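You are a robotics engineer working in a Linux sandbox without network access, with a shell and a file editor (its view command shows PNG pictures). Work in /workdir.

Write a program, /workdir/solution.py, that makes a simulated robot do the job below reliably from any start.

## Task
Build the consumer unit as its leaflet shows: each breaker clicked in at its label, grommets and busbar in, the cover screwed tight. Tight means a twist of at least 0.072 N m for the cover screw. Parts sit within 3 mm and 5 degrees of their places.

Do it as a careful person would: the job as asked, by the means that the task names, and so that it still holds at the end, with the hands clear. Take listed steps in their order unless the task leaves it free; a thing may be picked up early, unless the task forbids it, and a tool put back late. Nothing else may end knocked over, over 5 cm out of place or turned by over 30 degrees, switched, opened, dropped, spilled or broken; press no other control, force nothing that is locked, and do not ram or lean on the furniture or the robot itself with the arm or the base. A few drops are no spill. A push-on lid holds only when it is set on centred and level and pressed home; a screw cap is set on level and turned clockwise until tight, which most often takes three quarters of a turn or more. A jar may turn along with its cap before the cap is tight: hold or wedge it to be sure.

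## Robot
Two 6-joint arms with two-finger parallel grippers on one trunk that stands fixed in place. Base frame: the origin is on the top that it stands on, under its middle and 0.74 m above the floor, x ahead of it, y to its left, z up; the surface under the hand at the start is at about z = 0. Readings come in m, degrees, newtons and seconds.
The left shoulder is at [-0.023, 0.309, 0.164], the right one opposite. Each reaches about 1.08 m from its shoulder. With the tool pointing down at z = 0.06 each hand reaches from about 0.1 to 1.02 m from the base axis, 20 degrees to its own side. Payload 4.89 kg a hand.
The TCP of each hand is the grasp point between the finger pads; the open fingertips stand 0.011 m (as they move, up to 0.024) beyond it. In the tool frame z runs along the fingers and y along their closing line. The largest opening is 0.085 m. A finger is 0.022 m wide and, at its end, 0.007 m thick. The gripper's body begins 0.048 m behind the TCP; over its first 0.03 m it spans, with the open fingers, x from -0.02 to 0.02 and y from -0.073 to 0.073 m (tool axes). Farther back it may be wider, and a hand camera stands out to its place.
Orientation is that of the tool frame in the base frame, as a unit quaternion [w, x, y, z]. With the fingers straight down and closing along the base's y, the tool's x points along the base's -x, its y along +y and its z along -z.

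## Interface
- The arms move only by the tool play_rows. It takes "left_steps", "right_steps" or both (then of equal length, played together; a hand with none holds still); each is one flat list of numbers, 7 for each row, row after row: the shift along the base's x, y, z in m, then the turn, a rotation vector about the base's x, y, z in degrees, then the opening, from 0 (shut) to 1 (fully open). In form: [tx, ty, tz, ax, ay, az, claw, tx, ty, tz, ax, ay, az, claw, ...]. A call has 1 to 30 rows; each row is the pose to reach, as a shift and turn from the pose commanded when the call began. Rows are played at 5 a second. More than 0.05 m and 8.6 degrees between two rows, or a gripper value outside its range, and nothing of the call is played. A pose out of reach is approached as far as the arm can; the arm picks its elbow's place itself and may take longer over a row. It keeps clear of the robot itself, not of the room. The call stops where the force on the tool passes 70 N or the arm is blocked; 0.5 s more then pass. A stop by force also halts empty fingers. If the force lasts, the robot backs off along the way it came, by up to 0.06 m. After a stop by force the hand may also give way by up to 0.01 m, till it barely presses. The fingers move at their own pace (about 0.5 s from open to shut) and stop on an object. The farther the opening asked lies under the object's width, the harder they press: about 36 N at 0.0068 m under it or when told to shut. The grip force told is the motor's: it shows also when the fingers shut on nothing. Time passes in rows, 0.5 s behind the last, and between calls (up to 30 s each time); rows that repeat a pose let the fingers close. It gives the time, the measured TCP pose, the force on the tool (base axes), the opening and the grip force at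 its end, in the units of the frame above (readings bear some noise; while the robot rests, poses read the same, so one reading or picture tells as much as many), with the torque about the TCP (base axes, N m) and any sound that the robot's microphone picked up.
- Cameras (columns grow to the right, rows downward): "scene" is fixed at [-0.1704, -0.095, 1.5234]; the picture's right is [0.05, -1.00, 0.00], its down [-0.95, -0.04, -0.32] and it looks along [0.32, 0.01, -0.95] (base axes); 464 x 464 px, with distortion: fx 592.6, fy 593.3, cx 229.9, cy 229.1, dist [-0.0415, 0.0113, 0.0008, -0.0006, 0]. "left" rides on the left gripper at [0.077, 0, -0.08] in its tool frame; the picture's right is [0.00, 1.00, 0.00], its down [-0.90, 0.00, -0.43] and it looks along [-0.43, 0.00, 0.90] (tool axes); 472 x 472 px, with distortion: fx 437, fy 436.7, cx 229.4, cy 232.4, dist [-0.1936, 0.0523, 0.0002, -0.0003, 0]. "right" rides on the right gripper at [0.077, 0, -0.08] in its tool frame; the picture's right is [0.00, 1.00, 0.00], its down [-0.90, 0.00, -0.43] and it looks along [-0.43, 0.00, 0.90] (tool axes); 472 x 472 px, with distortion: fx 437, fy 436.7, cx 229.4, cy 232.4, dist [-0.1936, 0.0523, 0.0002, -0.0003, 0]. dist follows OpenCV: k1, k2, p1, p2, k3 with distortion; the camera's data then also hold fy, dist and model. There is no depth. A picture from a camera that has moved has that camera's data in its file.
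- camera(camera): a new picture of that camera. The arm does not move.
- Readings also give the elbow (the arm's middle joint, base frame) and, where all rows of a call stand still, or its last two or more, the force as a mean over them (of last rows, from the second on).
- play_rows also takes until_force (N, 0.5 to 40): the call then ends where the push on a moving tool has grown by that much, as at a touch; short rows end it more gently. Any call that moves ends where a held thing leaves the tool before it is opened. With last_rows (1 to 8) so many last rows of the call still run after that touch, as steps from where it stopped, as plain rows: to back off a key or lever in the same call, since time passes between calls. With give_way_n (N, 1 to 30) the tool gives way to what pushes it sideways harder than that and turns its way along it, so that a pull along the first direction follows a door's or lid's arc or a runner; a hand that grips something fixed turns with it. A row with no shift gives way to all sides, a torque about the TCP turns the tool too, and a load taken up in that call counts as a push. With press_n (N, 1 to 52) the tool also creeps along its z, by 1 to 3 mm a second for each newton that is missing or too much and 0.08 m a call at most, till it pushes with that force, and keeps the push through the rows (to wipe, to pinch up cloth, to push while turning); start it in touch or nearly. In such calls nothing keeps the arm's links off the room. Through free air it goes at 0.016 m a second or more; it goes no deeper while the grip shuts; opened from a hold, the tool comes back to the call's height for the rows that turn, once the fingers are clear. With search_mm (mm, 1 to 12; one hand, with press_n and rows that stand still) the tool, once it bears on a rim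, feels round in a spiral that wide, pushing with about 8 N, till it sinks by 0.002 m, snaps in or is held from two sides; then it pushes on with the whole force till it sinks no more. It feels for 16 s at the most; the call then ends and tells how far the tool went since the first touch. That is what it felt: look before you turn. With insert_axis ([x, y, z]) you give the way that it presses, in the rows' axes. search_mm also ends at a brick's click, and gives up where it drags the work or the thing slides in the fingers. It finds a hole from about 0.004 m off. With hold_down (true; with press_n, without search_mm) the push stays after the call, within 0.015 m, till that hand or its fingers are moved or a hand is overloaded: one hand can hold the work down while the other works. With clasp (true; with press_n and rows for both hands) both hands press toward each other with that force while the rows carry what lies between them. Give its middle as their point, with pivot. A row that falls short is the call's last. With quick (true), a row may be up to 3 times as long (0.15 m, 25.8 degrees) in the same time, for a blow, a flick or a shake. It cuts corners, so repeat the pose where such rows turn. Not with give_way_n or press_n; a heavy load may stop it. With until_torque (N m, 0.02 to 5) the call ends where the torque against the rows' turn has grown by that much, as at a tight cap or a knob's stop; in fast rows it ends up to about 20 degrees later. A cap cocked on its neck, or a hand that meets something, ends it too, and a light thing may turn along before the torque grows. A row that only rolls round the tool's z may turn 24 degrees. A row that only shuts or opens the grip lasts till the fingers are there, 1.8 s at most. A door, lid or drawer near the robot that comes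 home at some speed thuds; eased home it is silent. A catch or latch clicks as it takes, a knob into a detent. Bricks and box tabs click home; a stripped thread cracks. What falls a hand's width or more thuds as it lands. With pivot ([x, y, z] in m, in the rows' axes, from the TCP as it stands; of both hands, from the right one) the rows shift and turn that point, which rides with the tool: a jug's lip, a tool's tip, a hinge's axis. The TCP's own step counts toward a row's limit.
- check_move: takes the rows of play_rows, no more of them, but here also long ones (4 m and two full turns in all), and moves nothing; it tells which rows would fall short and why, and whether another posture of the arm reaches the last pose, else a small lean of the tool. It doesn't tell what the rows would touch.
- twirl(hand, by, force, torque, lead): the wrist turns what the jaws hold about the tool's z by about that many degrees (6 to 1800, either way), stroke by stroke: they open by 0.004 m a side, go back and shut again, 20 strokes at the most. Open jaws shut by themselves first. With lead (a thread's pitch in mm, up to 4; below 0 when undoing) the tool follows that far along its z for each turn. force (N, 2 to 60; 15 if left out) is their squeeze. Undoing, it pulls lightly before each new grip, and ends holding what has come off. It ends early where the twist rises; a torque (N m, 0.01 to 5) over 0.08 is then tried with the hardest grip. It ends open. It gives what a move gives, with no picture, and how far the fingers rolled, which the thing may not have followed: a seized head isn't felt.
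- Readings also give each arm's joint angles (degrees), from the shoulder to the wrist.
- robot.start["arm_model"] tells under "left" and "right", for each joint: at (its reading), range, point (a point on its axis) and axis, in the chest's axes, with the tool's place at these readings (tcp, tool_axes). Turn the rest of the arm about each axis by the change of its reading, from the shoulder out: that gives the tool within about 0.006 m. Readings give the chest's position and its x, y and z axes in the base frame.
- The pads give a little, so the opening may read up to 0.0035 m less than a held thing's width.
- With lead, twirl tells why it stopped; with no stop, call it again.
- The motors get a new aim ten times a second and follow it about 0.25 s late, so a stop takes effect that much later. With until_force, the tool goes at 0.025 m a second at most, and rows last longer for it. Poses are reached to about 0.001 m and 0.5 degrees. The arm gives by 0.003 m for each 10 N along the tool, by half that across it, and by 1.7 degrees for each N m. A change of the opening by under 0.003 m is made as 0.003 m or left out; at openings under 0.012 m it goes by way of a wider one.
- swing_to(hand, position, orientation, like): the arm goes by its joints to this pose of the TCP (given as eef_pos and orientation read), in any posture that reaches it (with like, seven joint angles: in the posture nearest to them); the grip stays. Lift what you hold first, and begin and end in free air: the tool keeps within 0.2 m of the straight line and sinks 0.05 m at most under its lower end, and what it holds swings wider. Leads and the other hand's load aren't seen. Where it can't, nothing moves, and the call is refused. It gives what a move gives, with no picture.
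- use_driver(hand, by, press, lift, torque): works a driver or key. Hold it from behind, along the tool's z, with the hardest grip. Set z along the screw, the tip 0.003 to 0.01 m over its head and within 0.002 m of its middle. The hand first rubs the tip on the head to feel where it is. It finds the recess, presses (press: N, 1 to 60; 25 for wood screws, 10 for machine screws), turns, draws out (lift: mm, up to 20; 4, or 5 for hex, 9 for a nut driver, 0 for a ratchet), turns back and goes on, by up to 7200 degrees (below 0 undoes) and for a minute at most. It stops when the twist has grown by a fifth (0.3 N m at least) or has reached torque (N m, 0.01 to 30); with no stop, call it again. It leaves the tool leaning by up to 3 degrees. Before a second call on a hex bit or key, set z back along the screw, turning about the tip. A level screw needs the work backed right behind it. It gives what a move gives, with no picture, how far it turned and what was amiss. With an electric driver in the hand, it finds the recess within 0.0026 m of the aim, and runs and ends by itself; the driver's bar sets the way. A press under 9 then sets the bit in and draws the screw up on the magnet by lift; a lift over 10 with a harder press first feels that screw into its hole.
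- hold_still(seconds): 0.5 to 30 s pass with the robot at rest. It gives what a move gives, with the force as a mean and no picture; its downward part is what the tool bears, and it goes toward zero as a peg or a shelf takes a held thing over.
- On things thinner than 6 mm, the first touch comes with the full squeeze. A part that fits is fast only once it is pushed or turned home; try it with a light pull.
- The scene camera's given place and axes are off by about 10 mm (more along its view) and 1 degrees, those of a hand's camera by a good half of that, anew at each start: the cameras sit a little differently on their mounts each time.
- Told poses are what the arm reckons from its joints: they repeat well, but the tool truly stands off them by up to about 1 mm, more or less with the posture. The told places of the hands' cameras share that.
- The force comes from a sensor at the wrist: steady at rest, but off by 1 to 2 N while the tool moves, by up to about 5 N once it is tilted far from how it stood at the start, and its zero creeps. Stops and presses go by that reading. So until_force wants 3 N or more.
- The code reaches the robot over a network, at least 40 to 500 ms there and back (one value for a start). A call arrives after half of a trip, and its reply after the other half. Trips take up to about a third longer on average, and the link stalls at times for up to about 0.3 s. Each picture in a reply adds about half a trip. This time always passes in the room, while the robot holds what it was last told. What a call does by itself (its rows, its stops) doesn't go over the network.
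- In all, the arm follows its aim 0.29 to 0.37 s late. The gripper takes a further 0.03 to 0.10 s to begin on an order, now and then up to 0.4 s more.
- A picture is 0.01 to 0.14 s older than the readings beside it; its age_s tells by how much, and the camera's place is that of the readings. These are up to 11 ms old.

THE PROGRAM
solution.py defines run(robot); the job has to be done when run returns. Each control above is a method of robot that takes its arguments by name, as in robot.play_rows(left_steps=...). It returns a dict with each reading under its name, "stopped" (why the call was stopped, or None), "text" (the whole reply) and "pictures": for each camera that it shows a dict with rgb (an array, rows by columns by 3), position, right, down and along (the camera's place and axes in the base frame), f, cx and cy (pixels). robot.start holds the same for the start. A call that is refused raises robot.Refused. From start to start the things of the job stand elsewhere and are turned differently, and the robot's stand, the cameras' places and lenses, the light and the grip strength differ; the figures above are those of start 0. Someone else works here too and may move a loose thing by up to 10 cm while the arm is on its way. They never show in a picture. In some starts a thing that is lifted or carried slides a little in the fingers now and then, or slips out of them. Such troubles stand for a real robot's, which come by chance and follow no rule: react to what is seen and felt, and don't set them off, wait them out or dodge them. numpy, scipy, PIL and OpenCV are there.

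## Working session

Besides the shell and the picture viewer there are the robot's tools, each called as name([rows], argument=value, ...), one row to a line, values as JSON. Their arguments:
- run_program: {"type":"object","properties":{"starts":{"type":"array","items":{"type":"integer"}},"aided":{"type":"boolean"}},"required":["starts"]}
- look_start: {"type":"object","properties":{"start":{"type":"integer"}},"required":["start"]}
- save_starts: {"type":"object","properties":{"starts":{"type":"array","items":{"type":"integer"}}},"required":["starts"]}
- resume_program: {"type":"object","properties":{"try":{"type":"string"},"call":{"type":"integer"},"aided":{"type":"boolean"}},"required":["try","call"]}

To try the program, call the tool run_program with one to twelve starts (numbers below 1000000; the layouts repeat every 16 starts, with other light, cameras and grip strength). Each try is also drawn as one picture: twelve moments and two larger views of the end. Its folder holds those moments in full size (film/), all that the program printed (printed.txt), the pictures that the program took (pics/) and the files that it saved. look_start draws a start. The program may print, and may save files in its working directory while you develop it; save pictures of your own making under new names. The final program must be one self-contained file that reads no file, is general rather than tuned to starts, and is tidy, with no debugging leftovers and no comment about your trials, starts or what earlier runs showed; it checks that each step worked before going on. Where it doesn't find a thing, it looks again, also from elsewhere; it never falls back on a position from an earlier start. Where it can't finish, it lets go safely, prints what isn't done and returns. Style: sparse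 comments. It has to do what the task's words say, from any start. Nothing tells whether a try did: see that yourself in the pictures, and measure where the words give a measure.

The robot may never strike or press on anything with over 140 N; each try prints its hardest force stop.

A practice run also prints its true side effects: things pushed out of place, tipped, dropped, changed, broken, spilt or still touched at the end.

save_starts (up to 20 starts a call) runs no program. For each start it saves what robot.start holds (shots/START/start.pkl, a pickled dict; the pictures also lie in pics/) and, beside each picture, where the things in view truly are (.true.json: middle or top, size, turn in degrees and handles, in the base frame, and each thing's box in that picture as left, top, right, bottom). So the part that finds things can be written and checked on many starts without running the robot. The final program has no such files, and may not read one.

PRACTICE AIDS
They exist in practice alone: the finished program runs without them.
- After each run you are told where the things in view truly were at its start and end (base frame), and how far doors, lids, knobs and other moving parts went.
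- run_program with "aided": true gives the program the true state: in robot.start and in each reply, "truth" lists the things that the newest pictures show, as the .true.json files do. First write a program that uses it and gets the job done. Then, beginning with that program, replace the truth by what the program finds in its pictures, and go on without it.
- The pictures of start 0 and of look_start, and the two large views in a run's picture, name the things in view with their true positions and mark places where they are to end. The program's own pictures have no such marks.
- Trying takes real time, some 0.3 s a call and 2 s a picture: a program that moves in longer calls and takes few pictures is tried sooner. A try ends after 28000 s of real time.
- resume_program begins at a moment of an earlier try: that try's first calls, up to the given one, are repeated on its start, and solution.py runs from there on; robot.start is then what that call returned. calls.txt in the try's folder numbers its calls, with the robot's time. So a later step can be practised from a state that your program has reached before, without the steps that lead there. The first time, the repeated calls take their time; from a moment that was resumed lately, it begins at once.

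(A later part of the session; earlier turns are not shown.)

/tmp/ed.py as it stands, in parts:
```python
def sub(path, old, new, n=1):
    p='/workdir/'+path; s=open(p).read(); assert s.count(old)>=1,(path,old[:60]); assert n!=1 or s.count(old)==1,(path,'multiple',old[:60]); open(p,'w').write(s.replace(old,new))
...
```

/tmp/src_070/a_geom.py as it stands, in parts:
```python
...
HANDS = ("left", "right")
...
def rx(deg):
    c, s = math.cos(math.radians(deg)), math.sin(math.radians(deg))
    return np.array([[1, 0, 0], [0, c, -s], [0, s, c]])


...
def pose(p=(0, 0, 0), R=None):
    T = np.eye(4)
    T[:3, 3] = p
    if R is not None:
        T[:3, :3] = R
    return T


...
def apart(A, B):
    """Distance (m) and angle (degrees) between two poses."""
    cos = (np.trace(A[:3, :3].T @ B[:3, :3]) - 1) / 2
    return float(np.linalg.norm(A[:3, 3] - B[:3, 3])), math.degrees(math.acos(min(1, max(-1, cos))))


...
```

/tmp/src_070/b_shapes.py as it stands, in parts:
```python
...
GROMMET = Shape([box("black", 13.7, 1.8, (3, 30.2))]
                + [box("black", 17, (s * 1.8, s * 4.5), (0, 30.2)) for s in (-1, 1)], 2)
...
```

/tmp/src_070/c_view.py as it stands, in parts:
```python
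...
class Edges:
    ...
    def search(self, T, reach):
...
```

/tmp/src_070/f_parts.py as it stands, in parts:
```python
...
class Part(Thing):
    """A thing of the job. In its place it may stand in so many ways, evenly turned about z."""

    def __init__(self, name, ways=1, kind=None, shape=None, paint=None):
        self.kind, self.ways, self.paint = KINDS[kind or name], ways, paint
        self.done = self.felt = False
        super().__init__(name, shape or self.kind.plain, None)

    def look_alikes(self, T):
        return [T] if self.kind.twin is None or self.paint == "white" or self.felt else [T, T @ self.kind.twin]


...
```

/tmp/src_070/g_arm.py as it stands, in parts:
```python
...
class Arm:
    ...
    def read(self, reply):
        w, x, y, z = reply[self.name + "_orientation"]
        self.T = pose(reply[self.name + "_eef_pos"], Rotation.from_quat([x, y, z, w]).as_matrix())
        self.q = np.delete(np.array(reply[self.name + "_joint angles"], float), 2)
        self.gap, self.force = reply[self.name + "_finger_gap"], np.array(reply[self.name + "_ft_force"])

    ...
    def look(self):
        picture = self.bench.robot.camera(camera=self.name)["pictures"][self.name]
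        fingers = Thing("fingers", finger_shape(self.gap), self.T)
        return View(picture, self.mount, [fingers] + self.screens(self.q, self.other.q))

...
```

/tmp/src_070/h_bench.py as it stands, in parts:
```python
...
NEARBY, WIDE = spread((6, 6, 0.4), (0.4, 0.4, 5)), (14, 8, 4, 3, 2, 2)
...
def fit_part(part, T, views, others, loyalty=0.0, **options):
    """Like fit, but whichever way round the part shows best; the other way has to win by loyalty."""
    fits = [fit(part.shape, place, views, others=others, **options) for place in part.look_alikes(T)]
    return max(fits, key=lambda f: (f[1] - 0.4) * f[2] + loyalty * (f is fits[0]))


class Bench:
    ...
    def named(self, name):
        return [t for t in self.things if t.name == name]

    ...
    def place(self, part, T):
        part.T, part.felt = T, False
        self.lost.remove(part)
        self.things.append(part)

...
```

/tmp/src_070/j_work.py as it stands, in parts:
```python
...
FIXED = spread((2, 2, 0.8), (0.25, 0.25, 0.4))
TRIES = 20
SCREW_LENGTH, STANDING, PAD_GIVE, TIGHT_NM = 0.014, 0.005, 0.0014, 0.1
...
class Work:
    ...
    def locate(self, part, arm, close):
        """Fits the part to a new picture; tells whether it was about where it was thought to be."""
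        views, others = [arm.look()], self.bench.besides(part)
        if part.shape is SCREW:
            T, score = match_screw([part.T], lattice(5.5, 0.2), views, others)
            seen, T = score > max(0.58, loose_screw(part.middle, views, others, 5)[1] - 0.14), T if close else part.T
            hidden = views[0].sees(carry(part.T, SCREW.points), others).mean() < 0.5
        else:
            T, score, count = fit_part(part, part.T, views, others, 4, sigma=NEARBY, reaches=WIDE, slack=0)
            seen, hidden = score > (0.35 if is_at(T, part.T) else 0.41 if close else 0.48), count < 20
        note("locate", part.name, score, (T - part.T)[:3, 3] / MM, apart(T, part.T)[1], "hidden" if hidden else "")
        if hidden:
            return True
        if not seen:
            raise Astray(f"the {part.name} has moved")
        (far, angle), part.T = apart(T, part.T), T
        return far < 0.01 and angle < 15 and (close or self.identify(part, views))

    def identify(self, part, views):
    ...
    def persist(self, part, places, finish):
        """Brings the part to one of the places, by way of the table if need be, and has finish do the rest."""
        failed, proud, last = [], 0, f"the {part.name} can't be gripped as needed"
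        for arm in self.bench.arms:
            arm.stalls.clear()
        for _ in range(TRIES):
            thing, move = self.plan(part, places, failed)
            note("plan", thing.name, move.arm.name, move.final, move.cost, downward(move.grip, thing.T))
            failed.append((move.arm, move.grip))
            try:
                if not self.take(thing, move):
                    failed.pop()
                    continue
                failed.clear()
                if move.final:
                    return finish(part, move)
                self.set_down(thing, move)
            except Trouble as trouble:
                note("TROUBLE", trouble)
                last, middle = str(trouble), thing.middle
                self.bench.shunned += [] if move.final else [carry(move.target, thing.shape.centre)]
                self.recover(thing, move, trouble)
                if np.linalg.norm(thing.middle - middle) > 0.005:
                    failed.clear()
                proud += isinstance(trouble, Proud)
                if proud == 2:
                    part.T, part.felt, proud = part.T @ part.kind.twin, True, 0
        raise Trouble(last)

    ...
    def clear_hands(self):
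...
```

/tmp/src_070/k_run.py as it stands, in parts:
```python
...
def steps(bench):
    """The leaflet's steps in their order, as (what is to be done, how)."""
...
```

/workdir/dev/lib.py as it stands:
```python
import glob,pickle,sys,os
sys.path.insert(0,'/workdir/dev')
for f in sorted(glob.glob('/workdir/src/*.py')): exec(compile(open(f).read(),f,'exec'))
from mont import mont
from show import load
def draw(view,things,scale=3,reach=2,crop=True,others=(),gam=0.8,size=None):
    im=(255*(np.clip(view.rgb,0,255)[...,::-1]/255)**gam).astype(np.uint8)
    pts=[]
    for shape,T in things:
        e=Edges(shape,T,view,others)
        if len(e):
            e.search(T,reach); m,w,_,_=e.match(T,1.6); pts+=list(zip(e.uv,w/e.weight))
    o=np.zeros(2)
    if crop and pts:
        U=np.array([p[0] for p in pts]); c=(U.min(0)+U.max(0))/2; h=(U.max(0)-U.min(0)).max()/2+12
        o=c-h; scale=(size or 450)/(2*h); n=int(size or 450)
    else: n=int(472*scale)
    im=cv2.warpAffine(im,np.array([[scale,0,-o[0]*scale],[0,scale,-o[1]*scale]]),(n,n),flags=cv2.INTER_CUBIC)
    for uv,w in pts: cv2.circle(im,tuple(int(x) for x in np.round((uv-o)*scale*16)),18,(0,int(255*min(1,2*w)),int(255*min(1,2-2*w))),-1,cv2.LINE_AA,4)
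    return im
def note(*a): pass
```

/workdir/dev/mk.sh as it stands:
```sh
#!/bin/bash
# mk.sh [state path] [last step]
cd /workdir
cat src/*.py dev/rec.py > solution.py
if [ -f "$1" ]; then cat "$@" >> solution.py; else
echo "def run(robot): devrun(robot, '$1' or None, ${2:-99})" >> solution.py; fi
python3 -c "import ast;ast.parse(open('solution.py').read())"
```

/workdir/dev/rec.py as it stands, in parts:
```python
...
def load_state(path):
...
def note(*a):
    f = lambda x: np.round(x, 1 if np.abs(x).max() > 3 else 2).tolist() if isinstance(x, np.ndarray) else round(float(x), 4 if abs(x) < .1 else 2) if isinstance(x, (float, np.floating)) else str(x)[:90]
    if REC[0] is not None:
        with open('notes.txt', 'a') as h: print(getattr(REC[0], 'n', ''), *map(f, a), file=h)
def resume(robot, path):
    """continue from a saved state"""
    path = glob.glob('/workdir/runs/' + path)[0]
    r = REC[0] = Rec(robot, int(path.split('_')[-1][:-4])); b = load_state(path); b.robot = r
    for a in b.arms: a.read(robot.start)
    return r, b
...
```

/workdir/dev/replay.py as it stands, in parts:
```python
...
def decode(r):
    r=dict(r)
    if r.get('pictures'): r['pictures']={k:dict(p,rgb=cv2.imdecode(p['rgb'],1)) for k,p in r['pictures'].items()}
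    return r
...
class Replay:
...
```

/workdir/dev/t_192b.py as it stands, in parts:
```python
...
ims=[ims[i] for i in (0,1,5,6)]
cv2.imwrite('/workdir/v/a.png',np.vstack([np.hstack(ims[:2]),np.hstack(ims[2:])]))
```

```bash
cd /workdir; ls runs/070_start193; grep -n "locate\|plan\|TROUBLE\|search\|in hand" runs/070_start193/notes.txt | cut -c1-190 | tail -80; cat src/g_arm.py
```

```text
calls.txt
film
film.png
log.txt
notes.txt
pics
printed.txt
rec.pkl
solution.py
state_00_53.pkl
11:53 plan grommet left False -0.67 0.91
12:56 locate grommet 0.74 [0.23, -0.54, 0.01] 0.69 
13:59 locate grommet 0.82 [0.06, 0.31, -0.07] 0.17 
16:62 TROUBLE the grommet slipped
38:74 search 3 [] [0.26, 0.17, 0.0] [-0.0, 1.0, 0.0]
39:74 plan grommet left False 1.03 1.0
40:76 locate grommet 0.74 [-21.0, 21.1, 0.1] 179.97 
41:76 plan grommet left False 1.0 1.0
42:78 locate grommet 0.77 [-0.2, 0.04, 0.03] 0.0858 
43:81 locate grommet 0.67 [-0.21, -0.26, 0.15] 0.12 
47:87 in hand 0.59 [0.55, -0.85, 0.23] [0.06, 0.21, -0.18]
49:91 plan grommet left False 0.47 0.71
50:94 locate grommet 0.57 [0.09, -0.6, 0.02] 0.15 
51:97 locate grommet 0.41 [-0.04, 0.53, -0.02] 0.28 
55:101 in hand 0.54 [-5.9, -0.5, 1.0] [-0.2, -2.24, 0.39]
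56:102 TROUBLE the place on the table isn't free
58:105 in hand 0.57 [-0.6, 1.9, 5.7] [-0.07, 1.96, -0.07]
60:109 plan grommet right False 0.79 0.71
61:112 locate grommet 0.53 [0.74, -1.56, -0.02] 0.73 
62:115 locate grommet 0.58 [25.3, 15.0, -0.1] 179.72 
63:115 plan grommet right False 7.19 0.96
64:119 locate grommet 0.58 [-25.6, -15.3, 0.1] 179.93 
65:119 plan grommet right False 0.79 0.7
66:122 locate grommet 0.55 [0.15, 0.26, 0.03] 0.1 
67:125 locate grommet 0.46 [25.7, 15.1, -0.3] 179.94 
68:125 plan grommet right False 7.17 0.96
69:129 locate grommet 0.59 [-25.6, -15.1, 0.3] 179.92 
70:129 plan grommet right False 0.79 0.7
71:132 locate grommet 0.45 [3.3, 1.8, -0.0] 0.0586 
72:132 TROUBLE the grommet has moved
95:151 search 3 [] [0.11, -0.03, 0.01] [-0.0, -1.0, 0.0]
96:151 plan grommet right False 20.86 0.71
97:154 locate grommet 0.65 [-0.09, -0.5, 0.09] 0.37 
98:157 locate grommet 0.5 [0.05, -0.18, 0.52] 0.38 
102:161 in hand 0.85 [2.05, -0.26, -2.25] [0.22, 0.51, -0.2]
104:165 plan grommet right False 0.75 0.71
105:167 locate grommet 0.37 [26.8, 15.9, -0.0] 179.99 
106:167 TROUBLE the grommet has moved
126:174 search 3 [] [0.12, -0.03, 0.0] [0.0, 1.0, -0.0]
127:174 plan grommet right False 7.28 0.97
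128:176 locate grommet 0.76 [-25.7, -15.5, -0.4] 179.85 
129:176 plan grommet right False 0.62 0.71
130:179 locate grommet 0.77 [-0.0, -0.07, -0.09] 0.0941 
131:182 locate grommet 0.71 [25.9, 15.2, 0.5] 179.77 
132:182 plan grommet right False 7.25 0.97
133:186 locate grommet 0.76 [-26.0, -15.0, -0.3] 179.85 
134:186 plan grommet right False 0.62 0.71
135:189 locate grommet 0.76 [0.05, -0.2, -0.09] 0.14 
136:192 locate grommet 0.69 [25.8, 15.1, 0.5] 179.78 
137:192 plan grommet right False 7.26 0.97
138:196 locate grommet 0.75 [-25.5, -14.8, -0.4] 179.79 
139:196 plan grommet right False 0.62 0.71
140:199 locate grommet 0.78 [-0.3, -0.15, -0.08] 0.14 
141:202 locate grommet 0.69 [25.7, 15.2, 0.4] 179.79 
142:202 plan grommet right False 7.27 0.97
143:206 locate grommet 0.76 [-25.7, -15.0, -0.4] 179.83 
144:206 plan grommet right False 0.62 0.71
145:209 locate grommet 0.78 [-0.09, -0.16, -0.13] 0.17 
146:212 locate grommet 0.7 [26.0, 15.2, 0.4] 179.83 
147:212 plan grommet right False 7.26 0.97
148:215 locate grommet 0.73 [-0.27, -0.04, 0.1] 0.13 
149:218 locate grommet 0.6 [0.02, -0.14, -0.09] 0.0921 
153:222 in hand 0.81 [2.1, -0.1, -3.6] [-0.0, -10.2, -0.0]
171:232 search 3 [] [0.14, -0.08, 0.0] [0.0, 1.0, -0.01]


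# ---------------------------------------------------------------- moving and looking

class Trouble(Exception):
    """A step didn't work out."""


class Stalled(Trouble):
    """An arm didn't get where it was sent."""


class Astray(Trouble):
    """A part isn't where it was thought to be."""


class Proud(Astray):
    """A grommet stands as high in its notch as it would upside down."""


PARKED = np.array([100.0, -25, 70, 45, 90, 0])
CAMERA_LEAN, EMPTY = 25.5, 0.003


class Arm:
    def __init__(self, bench, name):
        start = bench.robot.start
        self.bench, self.name = bench, name
        self.chain = Chain(start["arm_model"][name], np.array(start["chest position"]))
        self.read(start)
        self.opening = min(self.gap, FULL_GAP)
        self.mount, self.load, self.box, self.way_out = np.eye(4), None, None, None
        self.hold, self.heard, self.stalls = 0.0, "", []
        self.lens = inv(self.T) @ View(start["pictures"][name], self.mount).told

    def read(self, reply):
        w, x, y, z = reply[self.name + "_orientation"]
        self.T = pose(reply[self.name + "_eef_pos"], Rotation.from_quat([x, y, z, w]).as_matrix())
        self.q = np.delete(np.array(reply[self.name + "_joint angles"], float), 2)
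        self.gap, self.force = reply[self.name + "_finger_gap"], np.array(reply[self.name + "_ft_force"])

    @property
    def other(self):
        return next(arm for arm in self.bench.arms if arm is not self)

    @property
    def parked(self):
        return effort(self.q, PARKED) < 0.03

    @property
    def held(self):
        return self.T @ self.load.T

    def call(self, tool, **arguments):
        reply = getattr(self.bench.robot, tool)(**arguments)
        for arm in self.bench.arms:
            arm.read(reply)
        self.heard += str(reply.get("heard", ""))
        if self.load and self.gap < max(self.hold - 0.005, EMPTY):
            raise Astray(f"the {self.load.name} slipped")
        return reply

    def rows(self, poses):
        claw = min(1.0, self.opening / FULL_GAP)
        return {self.name + "_steps": [float(v) for T in poses for v in (
            *(T[:3, 3] - self.T[:3, 3]), *np.degrees(rotvec(T[:3, :3] @ self.T[:3, :3].T)), claw)]}

    def play(self, poses, **options):
        """Plays TCP poses as rows, till they end or one call is stopped; gives the last reply."""
        while True:
            n = next((k for k, T in enumerate(poses[:30]) if apart(self.T, T)[1] > 165), 30)
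            part, poses = poses[:n], poses[n:]
            reply = self.call("play_rows", **self.rows(part), **options)
            if "blocked" in str(reply["stopped"]):
                self.stalls.append(self.q)
                raise Stalled(f"the {self.name} arm is blocked")
            if reply["stopped"] or not poses or apart(self.T, part[-1])[0] > 0.008:
                return reply

    def arrive(self, poses, within):
        """Checks that the last of the poses is reached; else notes the posture ahead as one to shun."""
        misses = np.array([apart(self.T, T) for T in poses]) / [within, 3]
        if misses[-1].max() > 1:
            ahead = self.chain.ik(poses[min(misses.sum(1).argmin() + 1, len(poses) - 1)], margin=0)
            note("STALL", self.q, ahead if ahead is not None else "")
            self.stalls += [] if ahead is None else [ahead]
            raise Stalled(f"the {self.name} hand fell short")

    def follow(self, poses, **options):
        if stopped := self.play(poses + poses[-1:], **options)["stopped"]:
            raise Trouble(stopped)
        self.arrive(poses, 0.008)

    def straight(self, T, step=0.01):
        self.follow(line(self.T, T, step), until_force=20)

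    def withdraw(self):
        """Gets out by the way that was planned, or else straight up; tells whether it did."""
        for T in (self.way_out, shift(z=0.08) @ self.T):
            if self.way_out is not None and not self.play(line(self.T, T, 0.01), until_force=30)["stopped"]:
                self.way_out = None
        return self.way_out is None

    def touch(self, T, force=5, step=0.005):
        """Goes straight toward T; tells whether something was met on the way."""
        poses = line(self.T, T, step)
        met = bool(self.play(poses + [T], until_force=force)["stopped"])
        if not met:
            self.arrive(poses, 0.004)
        return met

    def settle(self, T):
        """Comes down to T till it is met closely: the joints stick, but alike each time."""
        for _ in range(4):
            self.follow(line(self.T, shift(z=0.006) @ T, 0.01) + [shift(z=z) @ T for z in (0.008, 0.004, 0)])
            if np.linalg.norm((self.T - T)[:2, 3]) < 0.00025:
                break

    def press(self, force, **options):
        """Pushes down with this force, and eases off again."""
        before = self.force[2]
        self.play([self.T] * 8, press_n=force, insert_axis=[0, 0, -1], **options)
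        self.play([shift(z=0.00034 * max(0, self.force[2] - before)) @ self.T] * 2)

    def grip(self, opening):
        self.opening = opening
        return self.play([self.T] * 3)

    def space(self, gap=None, load=None, without=(), floor=0.0, other=None):
        things = [t for t in self.bench.obstacles() if t not in without]
        balls = None if load is None else moved(load.T, part_balls(load.shape))
        other = arm_things(self.other.chain, PARKED if other is None else other)
        return Space(self.chain, things, other, self.stalls, self.gap if gap is None else gap, balls, floor)

    def way_to(self, q):
        """The postures, a row apart, of a free way above all that may stand on the table."""
        gap = self.gap if self.load else max(self.gap, self.opening)
        space = self.space(gap, self.load, floor=self.bench.floor, other=self.other.q)
        way = route(space, self.q, q, WAY_MARGINS) or route(space, self.q, q, WAY_MARGINS / 3)
        if way is None:
            raise Stalled(f"there is no free way for the {self.name} arm")
        postures, ticks = [], np.linspace(0, 1, 41)
        for a, b in zip(way, way[1:]):
            fine = [self.chain.fk(a + (b - a) * t) for t in ticks]
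            steps = np.array([apart(A, B) for A, B in zip(fine, fine[1:])]) / [0.04, 7.5]
            along = np.r_[0, np.cumsum(steps.max(1) + 1e-9)]
            postures += [a + (b - a) * t for t in np.interp(np.linspace(0, along[-1], math.ceil(along[-1]) + 1), along, ticks)]
        return np.array(postures[1:])

    def travel(self, q):
        """Goes to a posture; where the arm won't go on, it backs off and goes round."""
        if q is None:
            raise Trouble(f"the place is out of the {self.name} arm's reach")
        if self.way_out is not None and apart(self.T, self.way_out)[0] > 0.008:
            self.straight(self.way_out)
        self.way_out = None
        if q is not PARKED and not self.other.parked:
            self.other.travel(PARKED)
        for _ in range(5):
            way = self.way_to(q)
            with contextlib.suppress(Stalled):
                return self.follow([self.chain.fk(posture) for posture in way])
            left = effort(self.q, q)
            self.play(line(self.T, self.chain.fk(way[max(effort(way, self.q).argmin() - 2, 0)])))
            if left < 0.05:
                break
        raise Stalled(f"the {self.name} arm doesn't get through")

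    def screens(self, q, other):
        return arm_things(self.chain, q)[:5] + arm_things(self.other.chain, other) + MAST

    def look(self):
        picture = self.bench.robot.camera(camera=self.name)["pictures"][self.name]
        fingers = Thing("fingers", finger_shape(self.gap), self.T)
        return View(picture, self.mount, [fingers] + self.screens(self.q, self.other.q))

    def outlook(self, target, distance, angles, others=()):
        """The handiest posture for a view of target, of these (heading, lean, cost); None if there is none."""
        options, space = [], self.space(floor=self.bench.floor)
        for yaw, lean, cost in angles:
            R = rz(yaw) @ ry(CAMERA_LEAN - lean) @ DOWN
            T = pose(target - distance * R @ self.lens[:3, 2] - R @ self.lens[:3, 3], R)
            T[2, 3] = max(T[2, 3], self.bench.floor + 0.026)
            q = self.chain.ik(T, margin=8)
            if q is not None:
                options.append((cost + effort(q, self.q), q, carry(T, self.lens[:3, 3])))
        for _, q, eye in sorted(options, key=lambda o: o[0]):
            if (space.gaps(q) >= WAY_MARGINS).all() and in_sight(eye, target[None], [*self.screens(q, PARKED), *others])[0]:
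                return q
        return None

    def look_at(self, target, distance, angles, others=()):
        for _ in range(3):
            q = self.outlook(np.asarray(target, float), distance, angles, others)
            if q is None:
                break
            self.opening = FULL_GAP
            with contextlib.suppress(Stalled):
                self.travel(q)
                return self.look()
        return None


def angles(leans, yaws=range(-180, 180, 15)):
    """Camera headings and leans; each later lean is less welcome."""
    return [(yaw, lean, 0.4 * k) for k, lean in enumerate(leans) for yaw in yaws]
```

```bash
cd /workdir; cat > /tmp/flips.py <<'E'
import glob,re
far=close=0
for f in sorted(glob.glob('runs/0[4-7]*/notes.txt')):
    L=[l.rstrip() for l in open(f)]
    k=0
    for i,l in enumerate(L):
        if ' plan ' in l: k=0
        if ' locate ' in l:
            m=re.search(r'\] ([\d.e-]+)',l)
            if m and float(m.group(1))>150:
                nxt=[x for x in L[i+1:i+8] if ' locate ' in x][:2]
                print(f.split('/')[1],'close' if k else 'far  ',l[:70],'||',' | '.join(x.split('locate')[1][:50] for x in nxt))
            k+=1
E
python3 /tmp/flips.py | grep -v 070_start193 | cut -c1-230
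```

```text
044_start94 far   76 locate grommet 0.68 [-0.8, -1.2, 30.1] 179.83 ||  grommet 0.69 [-0.2, -0.2, -30.3] 179.85 |  grommet 0.71 [0.37, 0.5, -0.05] 0.2
044_start94 far   78 locate grommet 0.69 [-0.2, -0.2, -30.3] 179.85 ||  grommet 0.71 [0.37, 0.5, -0.05] 0.2 |  grommet 0.73 [-0.64, -0.32, -0.1] 0.11
045_start111 far   107 locate grommet 0.7 [0.1, -0.5, 30.2] 179.84 ||  grommet 0.78 [-0.1, 0.2, -30.2] 179.97 |  grommet 0.77 [0.3, 0.15, -0.03] 0.17
045_start111 far   110 locate grommet 0.78 [-0.1, 0.2, -30.2] 179.97 ||  grommet 0.77 [0.3, 0.15, -0.03] 0.17 |  grommet 0.7 [0.2, 0.08, 0.12] 0.0749
049_start121 far   92 locate grommet 0.68 [0.3, -0.9, 30.1] 179.75 ||  grommet 0.7 [-0.3, -1.1, -30.3] 179.99 |  grommet 0.75 [0.13, 1.72, -0.11] 0.17
049_start121 far   95 locate grommet 0.7 [-0.3, -1.1, -30.3] 179.99 ||  grommet 0.75 [0.13, 1.72, -0.11] 0.17 |  grommet 0.75 [0.02, 0.05, -0.19] 0.22
055_start139 far   52 locate grommet 0.67 [-0.0, -0.1, 30.2] 179.77 ||  grommet 0.7 [-0.1, 0.4, -30.2] 179.94 |  grommet 0.7 [0.04, -0.03, -0.02] 0.14
055_start139 far   54 locate grommet 0.7 [-0.1, 0.4, -30.2] 179.94 ||  grommet 0.7 [0.04, -0.03, -0.02] 0.14 |  grommet 0.77 [0.12, -0.29, 0.2] 0.18
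061_start170 far   125 locate grommet 0.32 [1.3, 0.9, -30.2] 179.99 || 
```

```bash
cd /workdir; grep -n "GROMMET" src/b_shapes.py; grep -n -A8 "^GROMMET" src/b_shapes.py; grep -n -A45 "^def fit(" src/c_view.py
```

```text
154:GROMMET = Shape([box("black", 13.7, 1.8, (3, 30.2))]
154:GROMMET = Shape([box("black", 13.7, 1.8, (3, 30.2))]
155-                + [box("black", 17, (s * 1.8, s * 4.5), (0, 30.2)) for s in (-1, 1)], 2)
156-BUSBAR = Shape([box("grey", 52.8, 4.4, (9.5, 13.9)), box("grey", 10.7, 4, (13.9, 26.6))]
157-               + [box("copper", (x - 3, x + 3), 1, (0, 9.5)) for x in range(-45, 46, 18)], 2.5)
158-SCREW = Shape([rod("steel", 0, 0, 4.4, (0, 3.8)), rod("steel", 0, 0, 2.3, (-14, 0))], 1.2)
159-RACK = Shape([box("wood", 170, 16, (0, 14)), patch("copper", (45.5, 154.5), 2.2, 14)]
160-             + [patch("copper", (x - 18, x + 18), 5, 14) for x in (-140, -80, -20)], 6)
161-HOLDER = Shape([box("wood", 39.8, 13.9, (0, 16))] + [spot("black", x, 0, 2.5, 16) for x in (-20, 20)], 4)
162-BLOCK = Shape([box("wood", 52.4, 35, (0, 69.9)), spot("black", 0, 0, 4, 69.9)], 5)
154:def fit(shape, T0, views, sigma=ON_TABLE, axes=np.eye(3), reaches=(6, 4, 2.5, 2), others=(), pivot=None, slack=0.7):
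155-    """The pose near T0 at which the shape's edges lie on the pictures', the share that do, and their count.
156-
157-    Each picture may have been taken some slack (mm) off its told place."""
158-    pivot = carry(T0, shape.centre) if pivot is None else pivot
159-    views = [v for v in views if v.frames(carry(T0, shape.corners))]
160-    sigma = np.r_[sigma, np.full(3 * len(views), slack * MM + 1e-6)]
161-    x, T, seen = np.zeros(len(sigma)), T0, []
162-
163-    def shown(i):
164-        return pose(x[6 + 3 * i:9 + 3 * i]) @ T
165-
166-    for k, reach in enumerate(reaches):
167-        if k % 2 == 0:
168-            seen = [(i, e) for i, e in enumerate(Edges(shape, T, v, others) for v in views) if len(e)]
169-        for i, e in seen:
170-            e.search(shown(i), reach)
171-        for width in (0.8, 0.55, 0.4):
172-            H, b = np.diag(sigma ** -2.0), -x / sigma ** 2
173-            for i, e in seen:
174-                miss, w, P, slope = e.match(shown(i), width * reach)
175-                J, own = np.c_[twist_rows(P, slope, pivot + axes @ x[:3], axes), slope], np.r_[:6, 6 + 3 * i:9 + 3 * i]
176-                H[np.ix_(own, own)] += J.T @ (J * w[:, None])
177-                b[own] += J.T @ (miss * w)
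178-            x = x + np.linalg.solve(H, b)
179-            T = nudge(T0, x[:6], pivot, axes)
180-    count = sum(e.weight.sum() for _, e in seen)
181-    return T, sum(e.match(shown(i), 1.6)[1].sum() for i, e in seen) / max(count, 1), count
182-
183-
184-def pixels(shape, T, view, others):
185-    """Colours on and around the shape; the paint (-1 around it) and the face's axis at each, and their area."""
186-    uv = view.project(carry(T, shape.corners))
187-    low, high = np.maximum(uv.min(0) - 8, 2), np.minimum(uv.max(0) + 8, view.size - 3)
188-    if (high - low < 10).any():
189-        return np.zeros((0, 3)), np.zeros(0), np.zeros(0), 0
190-    step = max(1, math.sqrt((high - low).prod() / 3000))
191-    uv = np.stack(np.meshgrid(*(np.arange(a, b, step) for a, b in zip(low, high))), -1).reshape(-1, 2)
192-    eye, rays = view.T[:3, 3], view.rays(uv)
193-    depth, piece, axis = shape.cast(carry(inv(T), eye), rays @ T[:3, :3])
194-    depth = np.where(piece < 0, np.linalg.norm(carry(T, shape.centre) - eye), depth)
195-    clear = view.sees(eye + rays * depth[:, None], others)
196-    return view.sample(uv)[clear, 0], np.where(piece < 0, -1, shape.paint[piece])[clear], axis[clear], step ** 2
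197-
198-
199-def tones(shape, T, views, others):
```

```bash
cd /workdir; cat dev/replay.py dev/rec.py; ls dev | tr '\n' ' '; sed -n 100,153p src/c_view.py
```

```text
from lib import *
import time
exec(open('/workdir/dev/rec.py').read())
def records(d):
    out=[]; f=open(glob.glob(f'/workdir/runs/{d}/rec.pkl')[0],'rb')
    while True:
        try: out.append(pickle.load(f))
        except EOFError: return out
def decode(r):
    r=dict(r)
    if r.get('pictures'): r['pictures']={k:dict(p,rgb=cv2.imdecode(p['rgb'],1)) for k,p in r['pictures'].items()}
    return r
class End(BaseException): pass
class Replay:
    class Refused(Exception): pass
    def __init__(s,d,n0=0): s.rec=records(d); s.start=decode(s.rec[0][2]); s.n=s.n0=n0; s.clock=0; s.truth=None
    def __getattr__(s,name):
        if name.startswith('__'): raise AttributeError(name)
        def call(**kw):
            s.n+=1
            if s.n-s.n0>=len(s.rec): raise End('record ended')
            n,k,r=s.rec[s.n-s.n0]
            if n!=name: raise End(f'call {s.n}: {name} but recorded {n}')
            if 'refused' in r: raise s.Refused(r['refused'])
            s.truth=r.get('truth') or s.truth
            return decode(r)
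        return call
def views_of(d,mounts=None):
    """all hand pictures of a run, with hides"""
    R=Replay(d); b=Bench(R); out=[]
    for k,(n,kw,r) in enumerate(R.rec):
        if n=='camera':
            a=b.arms[HANDS.index(kw['camera'])]; R.n=k-1; v=a.look(); v.arm=a; v.call=k; v.tool=a.T; v.gap=a.gap; out.append(v)
        elif 'left_eef_pos' in r:
            for a in b.arms: a.read(r)
    return b,out


# ---- development only: recording
import pickle, time, sys, traceback, glob, os
class Rec:
    def __init__(s, robot, n=0):
        s.r, s.start, s.Refused, s.n = robot, robot.start, robot.Refused, n
        s.f = open('rec.pkl', 'ab'); s.put('start', {}, robot.start); s.log = open('log.txt', 'a'); s.clock = 0; s.truth = robot.start.get('truth')
    def put(s, name, kw, reply):
        r = dict(reply)
        if r.get('pictures'): r['pictures'] = {k: dict(p, rgb=cv2.imencode('.png', np.asarray(p['rgb']))[1]) for k, p in r['pictures'].items()}
        pickle.dump((name, kw, r), s.f); s.f.flush()
    def __getattr__(s, name):
        if name.startswith('__'): raise AttributeError(name)
        def call(**kw):
            s.n += 1
            try: reply = getattr(s.r, name)(**kw)
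            except s.Refused as e:
                s.put(name, kw, {'refused': str(e)}); print(s.n, name, 'REFUSED', e, file=s.log, flush=True); raise
            s.put(name, kw, reply); s.clock = reply.get('clock', s.clock); s.truth = reply.get('truth') or s.truth
            h = next((k[:-6] for k in kw if k.endswith('_steps')), kw.get('hand', kw.get('camera')))
            o = {k: v for k, v in kw.items() if not k.endswith('_steps')}
            t = reply['text']; t = t.split('chest axes')[-1].split('\n', 1)[1:] if 'chest axes' in t else [t]
            print(s.n, s.clock, name, h, len(kw.get(f'{h}_steps', [])) // 7, o, reply.get(f'{h}_eef_pos', ''), reply.get(f'{h}_ft_force', ''), reply.get(f'{h}_finger_gap', ''), ' | '.join(t).replace('\n', ' | ')[:600], file=s.log, flush=True)
            return reply
        return call
def save_state(bench, name):
    r = bench.robot; bench.robot = None
    class P(pickle.Pickler):
        def persistent_id(s, o):
            if isinstance(o, type) and o.__name__ in globals() and globals()[o.__name__] is o: return ('g', o.__name__)
            if isinstance(o, Kind): return ('k', next(k for k, v in KINDS.items() if v is o))
            if isinstance(o, Shape):
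                for k, v in globals().items():
                    if v is o: return ('g', k)
    with open('state_%s_%d.pkl' % (name, r.n), 'wb') as f: P(f).dump(bench)
    bench.robot = r
def load_state(path):
    class U(pickle.Unpickler):
        def persistent_load(s, p): return KINDS[p[1]] if p[0] == 'k' else globals()[p[1]]
    b = U(open(path, 'rb')).load()
    b.__dict__.setdefault('shunned', [])
    if not b.named('fringe'):
        for t in b.named('foreign'):
            a, c = t.shape.half[0, :2] / MM - 3; t.name = 'fringe'
            b.things.append(Thing('foreign', Shape([box("wood", a - 3, c - 3, (0, 25)), box("wood", max(a - 24, 1), max(c - 24, 1), (0, 85))], 1000), t.T))
    for t in b.things: t.__dict__.setdefault('felt', False)
    for a in b.arms: a.__dict__.setdefault('stalls', []); a.__dict__.setdefault('hold', 0.0)
    return b
REC = [None]
def note(*a):
    f = lambda x: np.round(x, 1 if np.abs(x).max() > 3 else 2).tolist() if isinstance(x, np.ndarray) else round(float(x), 4 if abs(x) < .1 else 2) if isinstance(x, (float, np.floating)) else str(x)[:90]
    if REC[0] is not None:
        with open('notes.txt', 'a') as h: print(getattr(REC[0], 'n', ''), *map(f, a), file=h)
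def resume(robot, path):
    """continue from a saved state"""
    path = glob.glob('/workdir/runs/' + path)[0]
    r = REC[0] = Rec(robot, int(path.split('_')[-1][:-4])); b = load_state(path); b.robot = r
    for a in b.arms: a.read(robot.start)
    return r, b
def true_of(r, name, p):
    return min((t for t in r.truth or [] if t['name'] == name), key=lambda t: np.linalg.norm(t['centre'] - p), default=None)
def devrun(robot, path=None, last=99):
    t = time.time()
    if path and ',' in path:
        def off(p):
            b = load_state(glob.glob('/workdir/runs/' + p)[0])
            return sum(np.linalg.norm(a.T[:3, 3] - robot.start[a.name + '_eef_pos']) for a in b.arms)
        path = min(path.split(','), key=off)
    if path: r, b = resume(robot, path); first = int(path.split('state_')[1][:2]) + 1
    else: r = REC[0] = Rec(robot); b = Bench(r); first = 0
    try:
        for k, (name, step) in list(enumerate(steps(b)))[first:last + 1]:
            note('==', k, name, round(r.clock), round(time.time() - t)); step(); save_state(b, '%02d' % k)
        note('== DONE', round(r.clock), round(time.time() - t), round(time.process_time()), __import__('resource').getrusage(0).ru_maxrss // 1000)
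    except (Trouble, robot.Refused) as e: note('== FAILED', name, e); print('FAILED', name, e)
    except Exception: note('== CRASH'); open('crash.txt', 'w').write(traceback.format_exc()); print(traceback.format_exc()[-200:]); return
    if last == 99: Work(b).clear_hands()
cal0.pkl cal0.py cal_0.pkl cal_1.pkl cal_10.pkl cal_11.pkl cal_12.pkl cal_13.pkl cal_14.pkl cal_15.pkl cal_2.pkl cal_3.pkl cal_4.pkl cal_5.pkl cal_6.pkl cal_7.pkl cal_8.pkl cal_9.pkl chaos.py chk.py drops.py e1.py e10.py e11.py e2.py e3.py e4.py e5.py e6.py e7.py e8.py e9.py fake.py final.py fitself.py ims0.pkl ims1.pkl ins.py inv_0.pkl inv_1.pkl inv_10.pkl inv_11.pkl inv_12.pkl inv_13.pkl inv_14.pkl inv_15.pkl inv_2.pkl inv_3.pkl inv_4.pkl inv_5.pkl inv_6.pkl inv_7.pkl inv_8.pkl inv_9.pkl lib.py m2.py m3.py measure.py mk.sh models_p.py mont.py n.sh o1 o2 pv.py q.py rec.py replay.py sdata.pkl show.py state_inv0_0.pkl state_inv10_0.pkl state_inv11_0.pkl state_inv12_0.pkl state_inv13_0.pkl state_inv14_0.pkl state_inv15_0.pkl state_inv1_0.pkl state_inv2_0.pkl state_inv3_0.pkl state_inv4_0.pkl state_inv5_0.pkl state_inv6_0.pkl state_inv7_0.pkl state_inv8_0.pkl state_inv9_0.pkl state_inv_0.pkl state_inv_1.pkl state_inv_10.pkl state_inv_11.pkl state_inv_12.pkl state_inv_13.pkl state_inv_14.pkl state_inv_15.pkl state_inv_2.pkl state_inv_3.pkl state_inv_4.pkl state_inv_5.pkl state_inv_6.pkl state_inv_7.pkl state_inv_8.pkl state_inv_9.pkl sum.sh t_151.py t_151b.py t_192.py t_192b.py t_192c.py t_32.py t_64.py t_64b.py t_64c.py t_b1.py t_b133.py t_b2.py t_b3.py t_b4.py t_cal.py t_cal2.py t_det.py t_det2.py t_det3.py t_f0.py t_f1.py t_f2.py t_fly.py t_fo.py t_foot.py t_g1.py t_g10.py t_g2.py t_g3.py t_g9.py t_hard.py t_hard2.py t_head.py t_head2.py t_hit.py t_hit2.py t_holes.py t_id.py t_inv.py t_inv2.py t_lid.py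 t_lid2.py t_loop.py t_map.py t_mc.py t_mcb.py t_mcs.py t_moves.py t_mv.py t_nw.py t_nw2.py t_p32.py t_p7.py t_plan.py t_r1.py t_r2.py t_r3.py t_r4.py t_s1.py t_s2.py t_s3.py t_s4.py t_sc.py t_screw.py t_screw2.py t_screw3.py t_screw4.py t_sdata.py t_self.py t_sev.py t_sfit.py t_sh.py t_sh2.py t_slip.py t_stall.py t_start.py t_stock.py t_strip.py t_sv.py t_sweep.py t_tilt.py t_tmp.py t_v.py t_v2.py t_v3.py t_v4.py t_v5.py t_v6.py t_v7.py t_ways.py t_why.py t_why2.py t_x.py tab.py vis0.py x0.py x192.py x5.py     def search(self, T, reach):
        view, P = self.view, carry(T, self.P)
        self.uv = view.project(P)
        along = unit(view.project(carry(T, self.P + 0.2 * MM * self.along)) - self.uv)
        normal = np.c_[-along[:, 1], along[:, 0]]
        side = view.project(carry(T, self.P + self.pixel)) - self.uv
        self.normal = normal * np.where((normal * side).sum(1) < 0, -1, 1)[:, None]
        s = np.arange(-reach - 1.25, reach + 1.3, 0.5)
        grid = self.uv[:, None] + s[:, None] * self.normal[:, None]
        profile = sum(view.sample(grid + k * along[:, None]) for k in (-1.2, 0, 1.2)) / 3
        slope = (profile[:, 3:] - profile[:, :-3]) / 1.5
        signed = np.maximum((slope * self.change[:, None]).sum(-1), 0)
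        g = np.where(self.change.any(1)[:, None], signed, np.linalg.norm(slope, axis=-1))
        a, b, c = g[:, :-2], g[:, 1:-1], g[:, 2:]
        peak = (b >= a) & (b > c)
        self.at = s[2:-3] + 0.25 + 0.25 * (a - c) / np.where(peak, a - 2 * b + c, -np.inf)
        b = b * peak
        self.strength = b ** 2 / (b ** 2 + (2.5 * view.grain) ** 2 + 0.1 * b.max(1, keepdims=True) ** 2)
        return self

    def pin(self, T):
        """Keeps only the steps that lie on the edges in this pose."""
        self.search(T, 2)
        miss, good, _, _ = self.match(T, 1.6)
        self.at, self.strength = miss[:, None], (good / self.weight)[:, None]
        return self

    def match(self, T, width):
        """Misses in pixels, their weights, the points, and how the misses change as the points move."""
        P = carry(T, self.P)
        uv = self.view.project(P)
        miss = self.at - ((uv - self.uv) * self.normal).sum(1)[:, None]
        good = self.strength / (1 + (miss / width) ** 2) ** 2
        n, best = np.arange(len(P)), good.argmax(1)
        slope = np.stack([((self.view.project(P + 1e-5 * e) - uv) * self.normal).sum(1) for e in (X, Y, Z)], 1)
        return miss[n, best], good[n, best] * self.weight, P, slope / 1e-5


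def nudge(T, x, pivot, axes):
    R = from_rotvec(axes @ x[3:])
    return pose(pivot + R @ (T[:3, 3] - pivot) + axes @ x[:3], R @ T[:3, :3])


def twist_rows(P, slope, pivot, axes):
    return np.c_[slope @ axes, np.cross(P - pivot, slope) @ axes]


def spread(mm, deg):
    return np.r_[np.multiply(mm, MM), np.radians(deg)]


ON_TABLE, TILTED = spread((20, 20, 1.0), (0.4, 0.4, 20)), spread((8, 8, 5), (8, 8, 8))
```

```bash
cd /workdir/dev; export OMP_NUM_THREADS=1 OPENBLAS_NUM_THREADS=1; cat > t_flip.py <<'E'
from replay import *
b=load_state(glob.glob('/workdir/runs/070_start193/state_00*')[0])
R=Replay('070_start193'); b.robot=R
g=b.named('grommet')[0]
for k,(n,kw,r) in enumerate(R.rec):
    if n=='camera':
        a=b.arms[HANDS.index(kw['camera'])]; R.n=k-1; v=a.look()
        if k in (176,179,182,186,189,192,215,218):
            tr=[t for t in R.truth if t['name']=='grommet']
            print(k,[{x:y for x,y in t.items() if x not in('box',)} for t in tr if abs(t['centre'][0]-0.13)<0.04])
            cv2.imwrite(f'/tmp/p{k}.png',cv2.cvtColor(decode(r)['pictures'][a.name]['rgb'],cv2.COLOR_RGB2BGR))
    elif 'left_eef_pos' in r:
        for a in b.arms: a.read(r)
im=np.hstack([cv2.imread(f'/tmp/p{k}.png') for k in (176,179,182)])
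cv2.imwrite('/workdir/v/a.png',im)
E
python3 t_flip.py
```

```text
176 []
179 []
182 []
186 []
189 []
192 []
215 []
218 []
```

View /workdir/v/a.png

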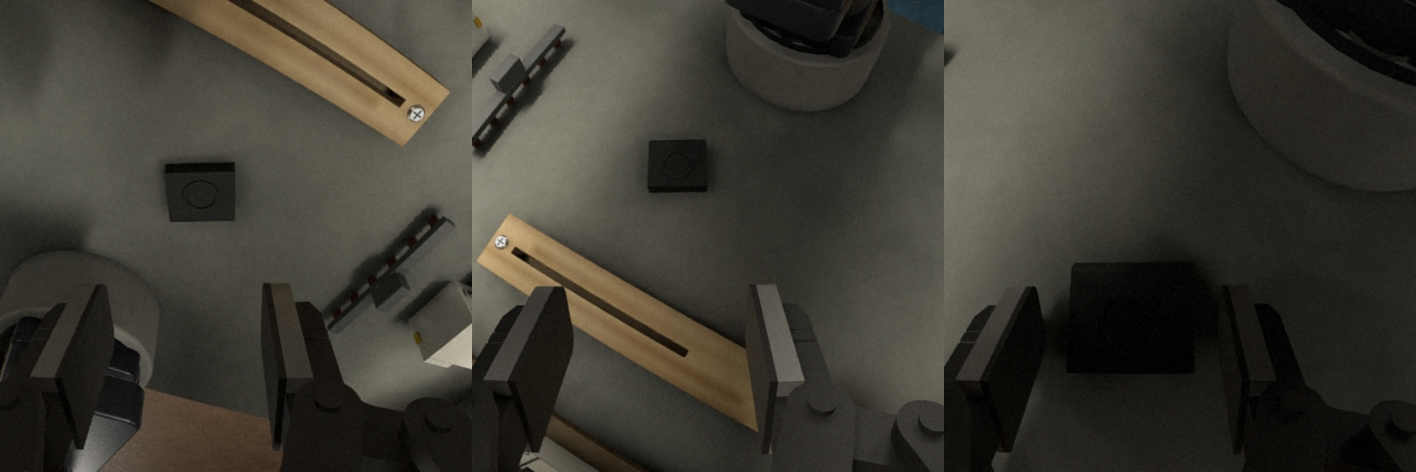

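```bash
cd /workdir; grep -n "felt\|look_alikes\|fit_part" src/*.py dev/rec.py | cut -c1-170; cat > /tmp/e.py <<'E'
exec(open('/tmp/ed.py').read())
sub('src/f_parts.py','''        self.done = self.felt = False
''','''        self.done = self.sure = False
''')
sub('src/f_parts.py','''    """A thing of the job. In its place it may stand in so many ways, evenly turned about z."""''',
'''    """A thing of the job. In its place it may stand in so many ways, evenly turned about z.

    sure tells that it is settled which way round the part is."""''')
sub('src/f_parts.py','''    def look_alikes(self, T):
        return [T] if self.kind.twin is None or self.paint == "white" or self.felt else [T, T @ self.kind.twin]
''','''    def look_alikes(self, T):
        return [T] if self.kind.twin is None or self.paint == "white" else [T, T @ self.kind.twin]
''')
sub('src/h_bench.py','''        part.T, part.felt = T, False
''','''        part.T, part.sure = T, part.shape is GROMMET and T[2, 2] > 0.95
''')
sub('src/j_work.py','''            T, score, count = fit_part(part, part.T, views, others, 4, sigma=NEARBY, reaches=WIDE, slack=0)
''','''            loyalty = 1e6 if close or part.sure else 4
            T, score, count = fit_part(part, part.T, views, others, loyalty, sigma=NEARBY, reaches=WIDE, slack=0)
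''')
sub('src/j_work.py','''        (far, angle), part.T = apart(T, part.T), T
''','''        (far, angle), part.T = apart(T, part.T), T
        part.sure |= angle > 90
''')
sub('src/j_work.py','part.T, part.felt, proud','part.T, part.sure, proud')
sub('src/j_work.py','TRIES = 20','TRIES = 30')
sub('dev/rec.py',"t.__dict__.setdefault('felt', False)","t.__dict__.setdefault('sure', t.shape is GROMMET and t.T[2, 2] > 0.95)")
E
python3 /tmp/e.py; diff -r src /tmp/src_065 | head -120
```

```text
src/f_parts.py:149:        self.done = self.felt = False
src/f_parts.py:152:    def look_alikes(self, T):
src/f_parts.py:153:        return [T] if self.kind.twin is None or self.paint == "white" or self.felt else [T, T @ self.kind.twin]
src/h_bench.py:22:def fit_part(part, T, views, others, loyalty=0.0, **options):
src/h_bench.py:24:    fits = [fit(part.shape, place, views, others=others, **options) for place in part.look_alikes(T)]
src/h_bench.py:108:        part.T, part.felt = T, False
src/h_bench.py:132:                    self.place(parts[k], T if kind.twin is None else fit_part(parts[k], T, survey.views, others[i], reaches=(3, 2))[0])
src/h_bench.py:143:            T, score, _ = fit_part(driver, block.T @ driver.kind.rests[0], survey.views, self.things, reaches=(3, 2))
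src/j_work.py:30:            T, score, count = fit_part(part, part.T, views, others, 4, sigma=NEARBY, reaches=WIDE, slack=0)
src/j_work.py:335:                    part.T, part.felt, proud = part.T @ part.kind.twin, True, 0
dev/rec.py:47:    for t in b.things: t.__dict__.setdefault('felt', False)
diff -r src/d_room.py /tmp/src_065/d_room.py
134,138d133
<     def swings_to(self, q):
<         """Whether the shoulder passes over all that stands near it as the arm swings out to this posture."""
<         upper = [arm_balls(self.chain, np.r_[first, q[1:]])[1] for first in np.arange(q[0], max(q[0], 0) + 1, 8)]
<         return self.room.gaps(np.concatenate(upper)).min() > 0.002
< 
diff -r src/e_find.py /tmp/src_065/e_find.py
180c180
<         """Blocks on the coloured patches of the table that no known thing accounts for, each with a fringe for safety."""
---
>         """Blocks around the coloured patches of the table that no known thing accounts for."""
196,198c196,198
<             for name, low, high in (("foreign", -3, -24), ("fringe", 3, -15)) if min(a, b) > 16 else ():
<                 shape = Shape([box("wood", a + low, b + low, (0, 25)), box("wood", max(a + high, 1), max(b + high, 1), (0, 85))], 1000)
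<                 blocks.append(Thing(name, shape, pose([*(self.low + CELL * np.array(middle)), 0], rz(yaw))))
---
>             if min(a, b) > 16:
>                 shape = Shape([box("wood", a + 3, b + 3, (0, 25)), box("wood", a - 15, b - 15, (0, 85))], 1000)
>                 blocks.append(Thing("foreign", shape, pose([*(self.low + CELL * np.array(middle)), 0], rz(yaw))))
diff -r src/f_parts.py /tmp/src_065/f_parts.py
145,147c145
<     """A thing of the job. In its place it may stand in so many ways, evenly turned about z.
< 
<     sure tells that it is settled which way round the part is."""
---
>     """A thing of the job. In its place it may stand in so many ways, evenly turned about z."""
151c149
<         self.done = self.sure = False
---
>         self.done = self.felt = False
155c153
<         return [T] if self.kind.twin is None or self.paint == "white" else [T, T @ self.kind.twin]
---
>         return [T] if self.kind.twin is None or self.paint == "white" or self.felt else [T, T @ self.kind.twin]
diff -r src/h_bench.py /tmp/src_065/h_bench.py
108c108
<         part.T, part.sure = T, part.shape is GROMMET and T[2, 2] > 0.95
---
>         part.T, part.felt = T, False
diff -r src/i_plan.py /tmp/src_065/i_plan.py
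72,75c72
<         cut_off = not all(self.space(arm, grip.opening).swings_to(q) for q in way[2:])
<         if cut_off and margins > USUAL:
<             return np.inf
<         stretch = 3 * cut_off + max(0, 40 - way[0][2]) / 40 + 0.3 * np.linalg.norm(tool[:3, 3] - arm.chain.base)
---
>         stretch = max(0, 40 - way[0][2]) / 40 + 0.3 * np.linalg.norm(tool[:3, 3] - arm.chain.base)
118c115
<         for places in itertools.islice(filter(None, self.spots(rest)), 30 if holds or onward is None else 0):
---
>         for places in itertools.islice(self.spots(rest), 30 if holds or onward is None else 0):
diff -r src/j_work.py /tmp/src_065/j_work.py
7c7
< TRIES = 30
---
> TRIES = 20
30,31c30
<             loyalty = 1e6 if close or part.sure else 4
<             T, score, count = fit_part(part, part.T, views, others, loyalty, sigma=NEARBY, reaches=WIDE, slack=0)
---
>             T, score, count = fit_part(part, part.T, views, others, 4, sigma=NEARBY, reaches=WIDE, slack=0)
39d37
<         part.sure |= angle > 90
271c269,270
<         if move := part.shape is not SCREW and Planner(bench, part).rescue(failed):
---
>         planner = Planner(bench, part)
>         if move := part.shape is not SCREW and planner.rescue(failed) or planner.next_move(places, BOLD, failed):
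273,275d271
<         for margins in (SQUEEZE, BOLD):
<             if move := Planner(bench, part, bench.named("fringe")).next_move(places, margins, failed):
<                 return part, move
337c333
<                     part.T, part.sure, proud = part.T @ part.kind.twin, True, 0
---
>                     part.T, part.felt, proud = part.T @ part.kind.twin, True, 0
```

```bash
cd /workdir; cat dev/x192.py; sed -n 172,178p runs/070_start193/calls.txt | cut -c1-200; sed -n 1,12p runs/070_start193/notes.txt | cut -c1-200
cat > dev/x193.py <<'E'
def run(robot):
    r, b = resume(robot, '070_start193/state_00*')
    g = min(b.named('grommet'), key=lambda t: 0)
    g.T = pose((0.12, -0.03, 0.0045), rx(90))
    try:
        b.search(g)
        for k, (name, step) in list(enumerate(steps(b)))[1:4]:
            note('==', k, name, round(r.clock)); step()
        note('== DONE')
    except Trouble as e: note('== FAILED', e)
    Work(b).clear_hands()
E
dev/mk.sh dev/x193.py
```

```text
def patched(path):
    b = load_state(glob.glob('/workdir/runs/' + path)[0])
    k = 0
    for t in b.things:
        if t.name == 'grommet': t.T, t.done = b.box.T @ shift(NOTCHES[k], NOTCH_Y, NOTCH_Z), True; k += 1
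        if t.name in b.labels: t.T, t.done = b.box.T @ shift(b.labels[t.name], 0, RAIL_Z), True
        if t.name == 'busbar': t.T, t.done = b.box.T @ shift(0, SLOT_Y, SLOT_Z), True
        if t.name == 'cover': t.T, t.done = b.box.T @ shift(z=RIM_Z), True
    return b
def run(robot):
    r = REC[0] = Rec(robot, 418); b = patched('067_start192/state_00*'); b.robot = r
    for a in b.arms: a.read(robot.start); a.opening = a.gap
    save_state(b, '13')
    try:
        for k, (name, step) in list(enumerate(steps(b)))[14:16]:
            note('==', k, name); step(); save_state(b, '%02d' % k)
    except Trouble as e: note('== FAILED', e); print('FAILED', e)
    Work(b).clear_hands()
172 614.7 s camera
173 617.9 s play_rows
174 618.3 s camera
175 650.8 s play_rows
176 651.1 s camera
177 665.2 s play_rows
178 667.6 s play_rows
0 == 0 finding the parts 0 0
53    best
53    best
53    best
53    best
53    best
53 driver 0.64
53    best
53    best
53 == 1 grommet 1 106 272
53 plan grommet left False -0.67 0.91
56 locate grommet 0.74 [0.23, -0.54, 0.01] 0.69 
```

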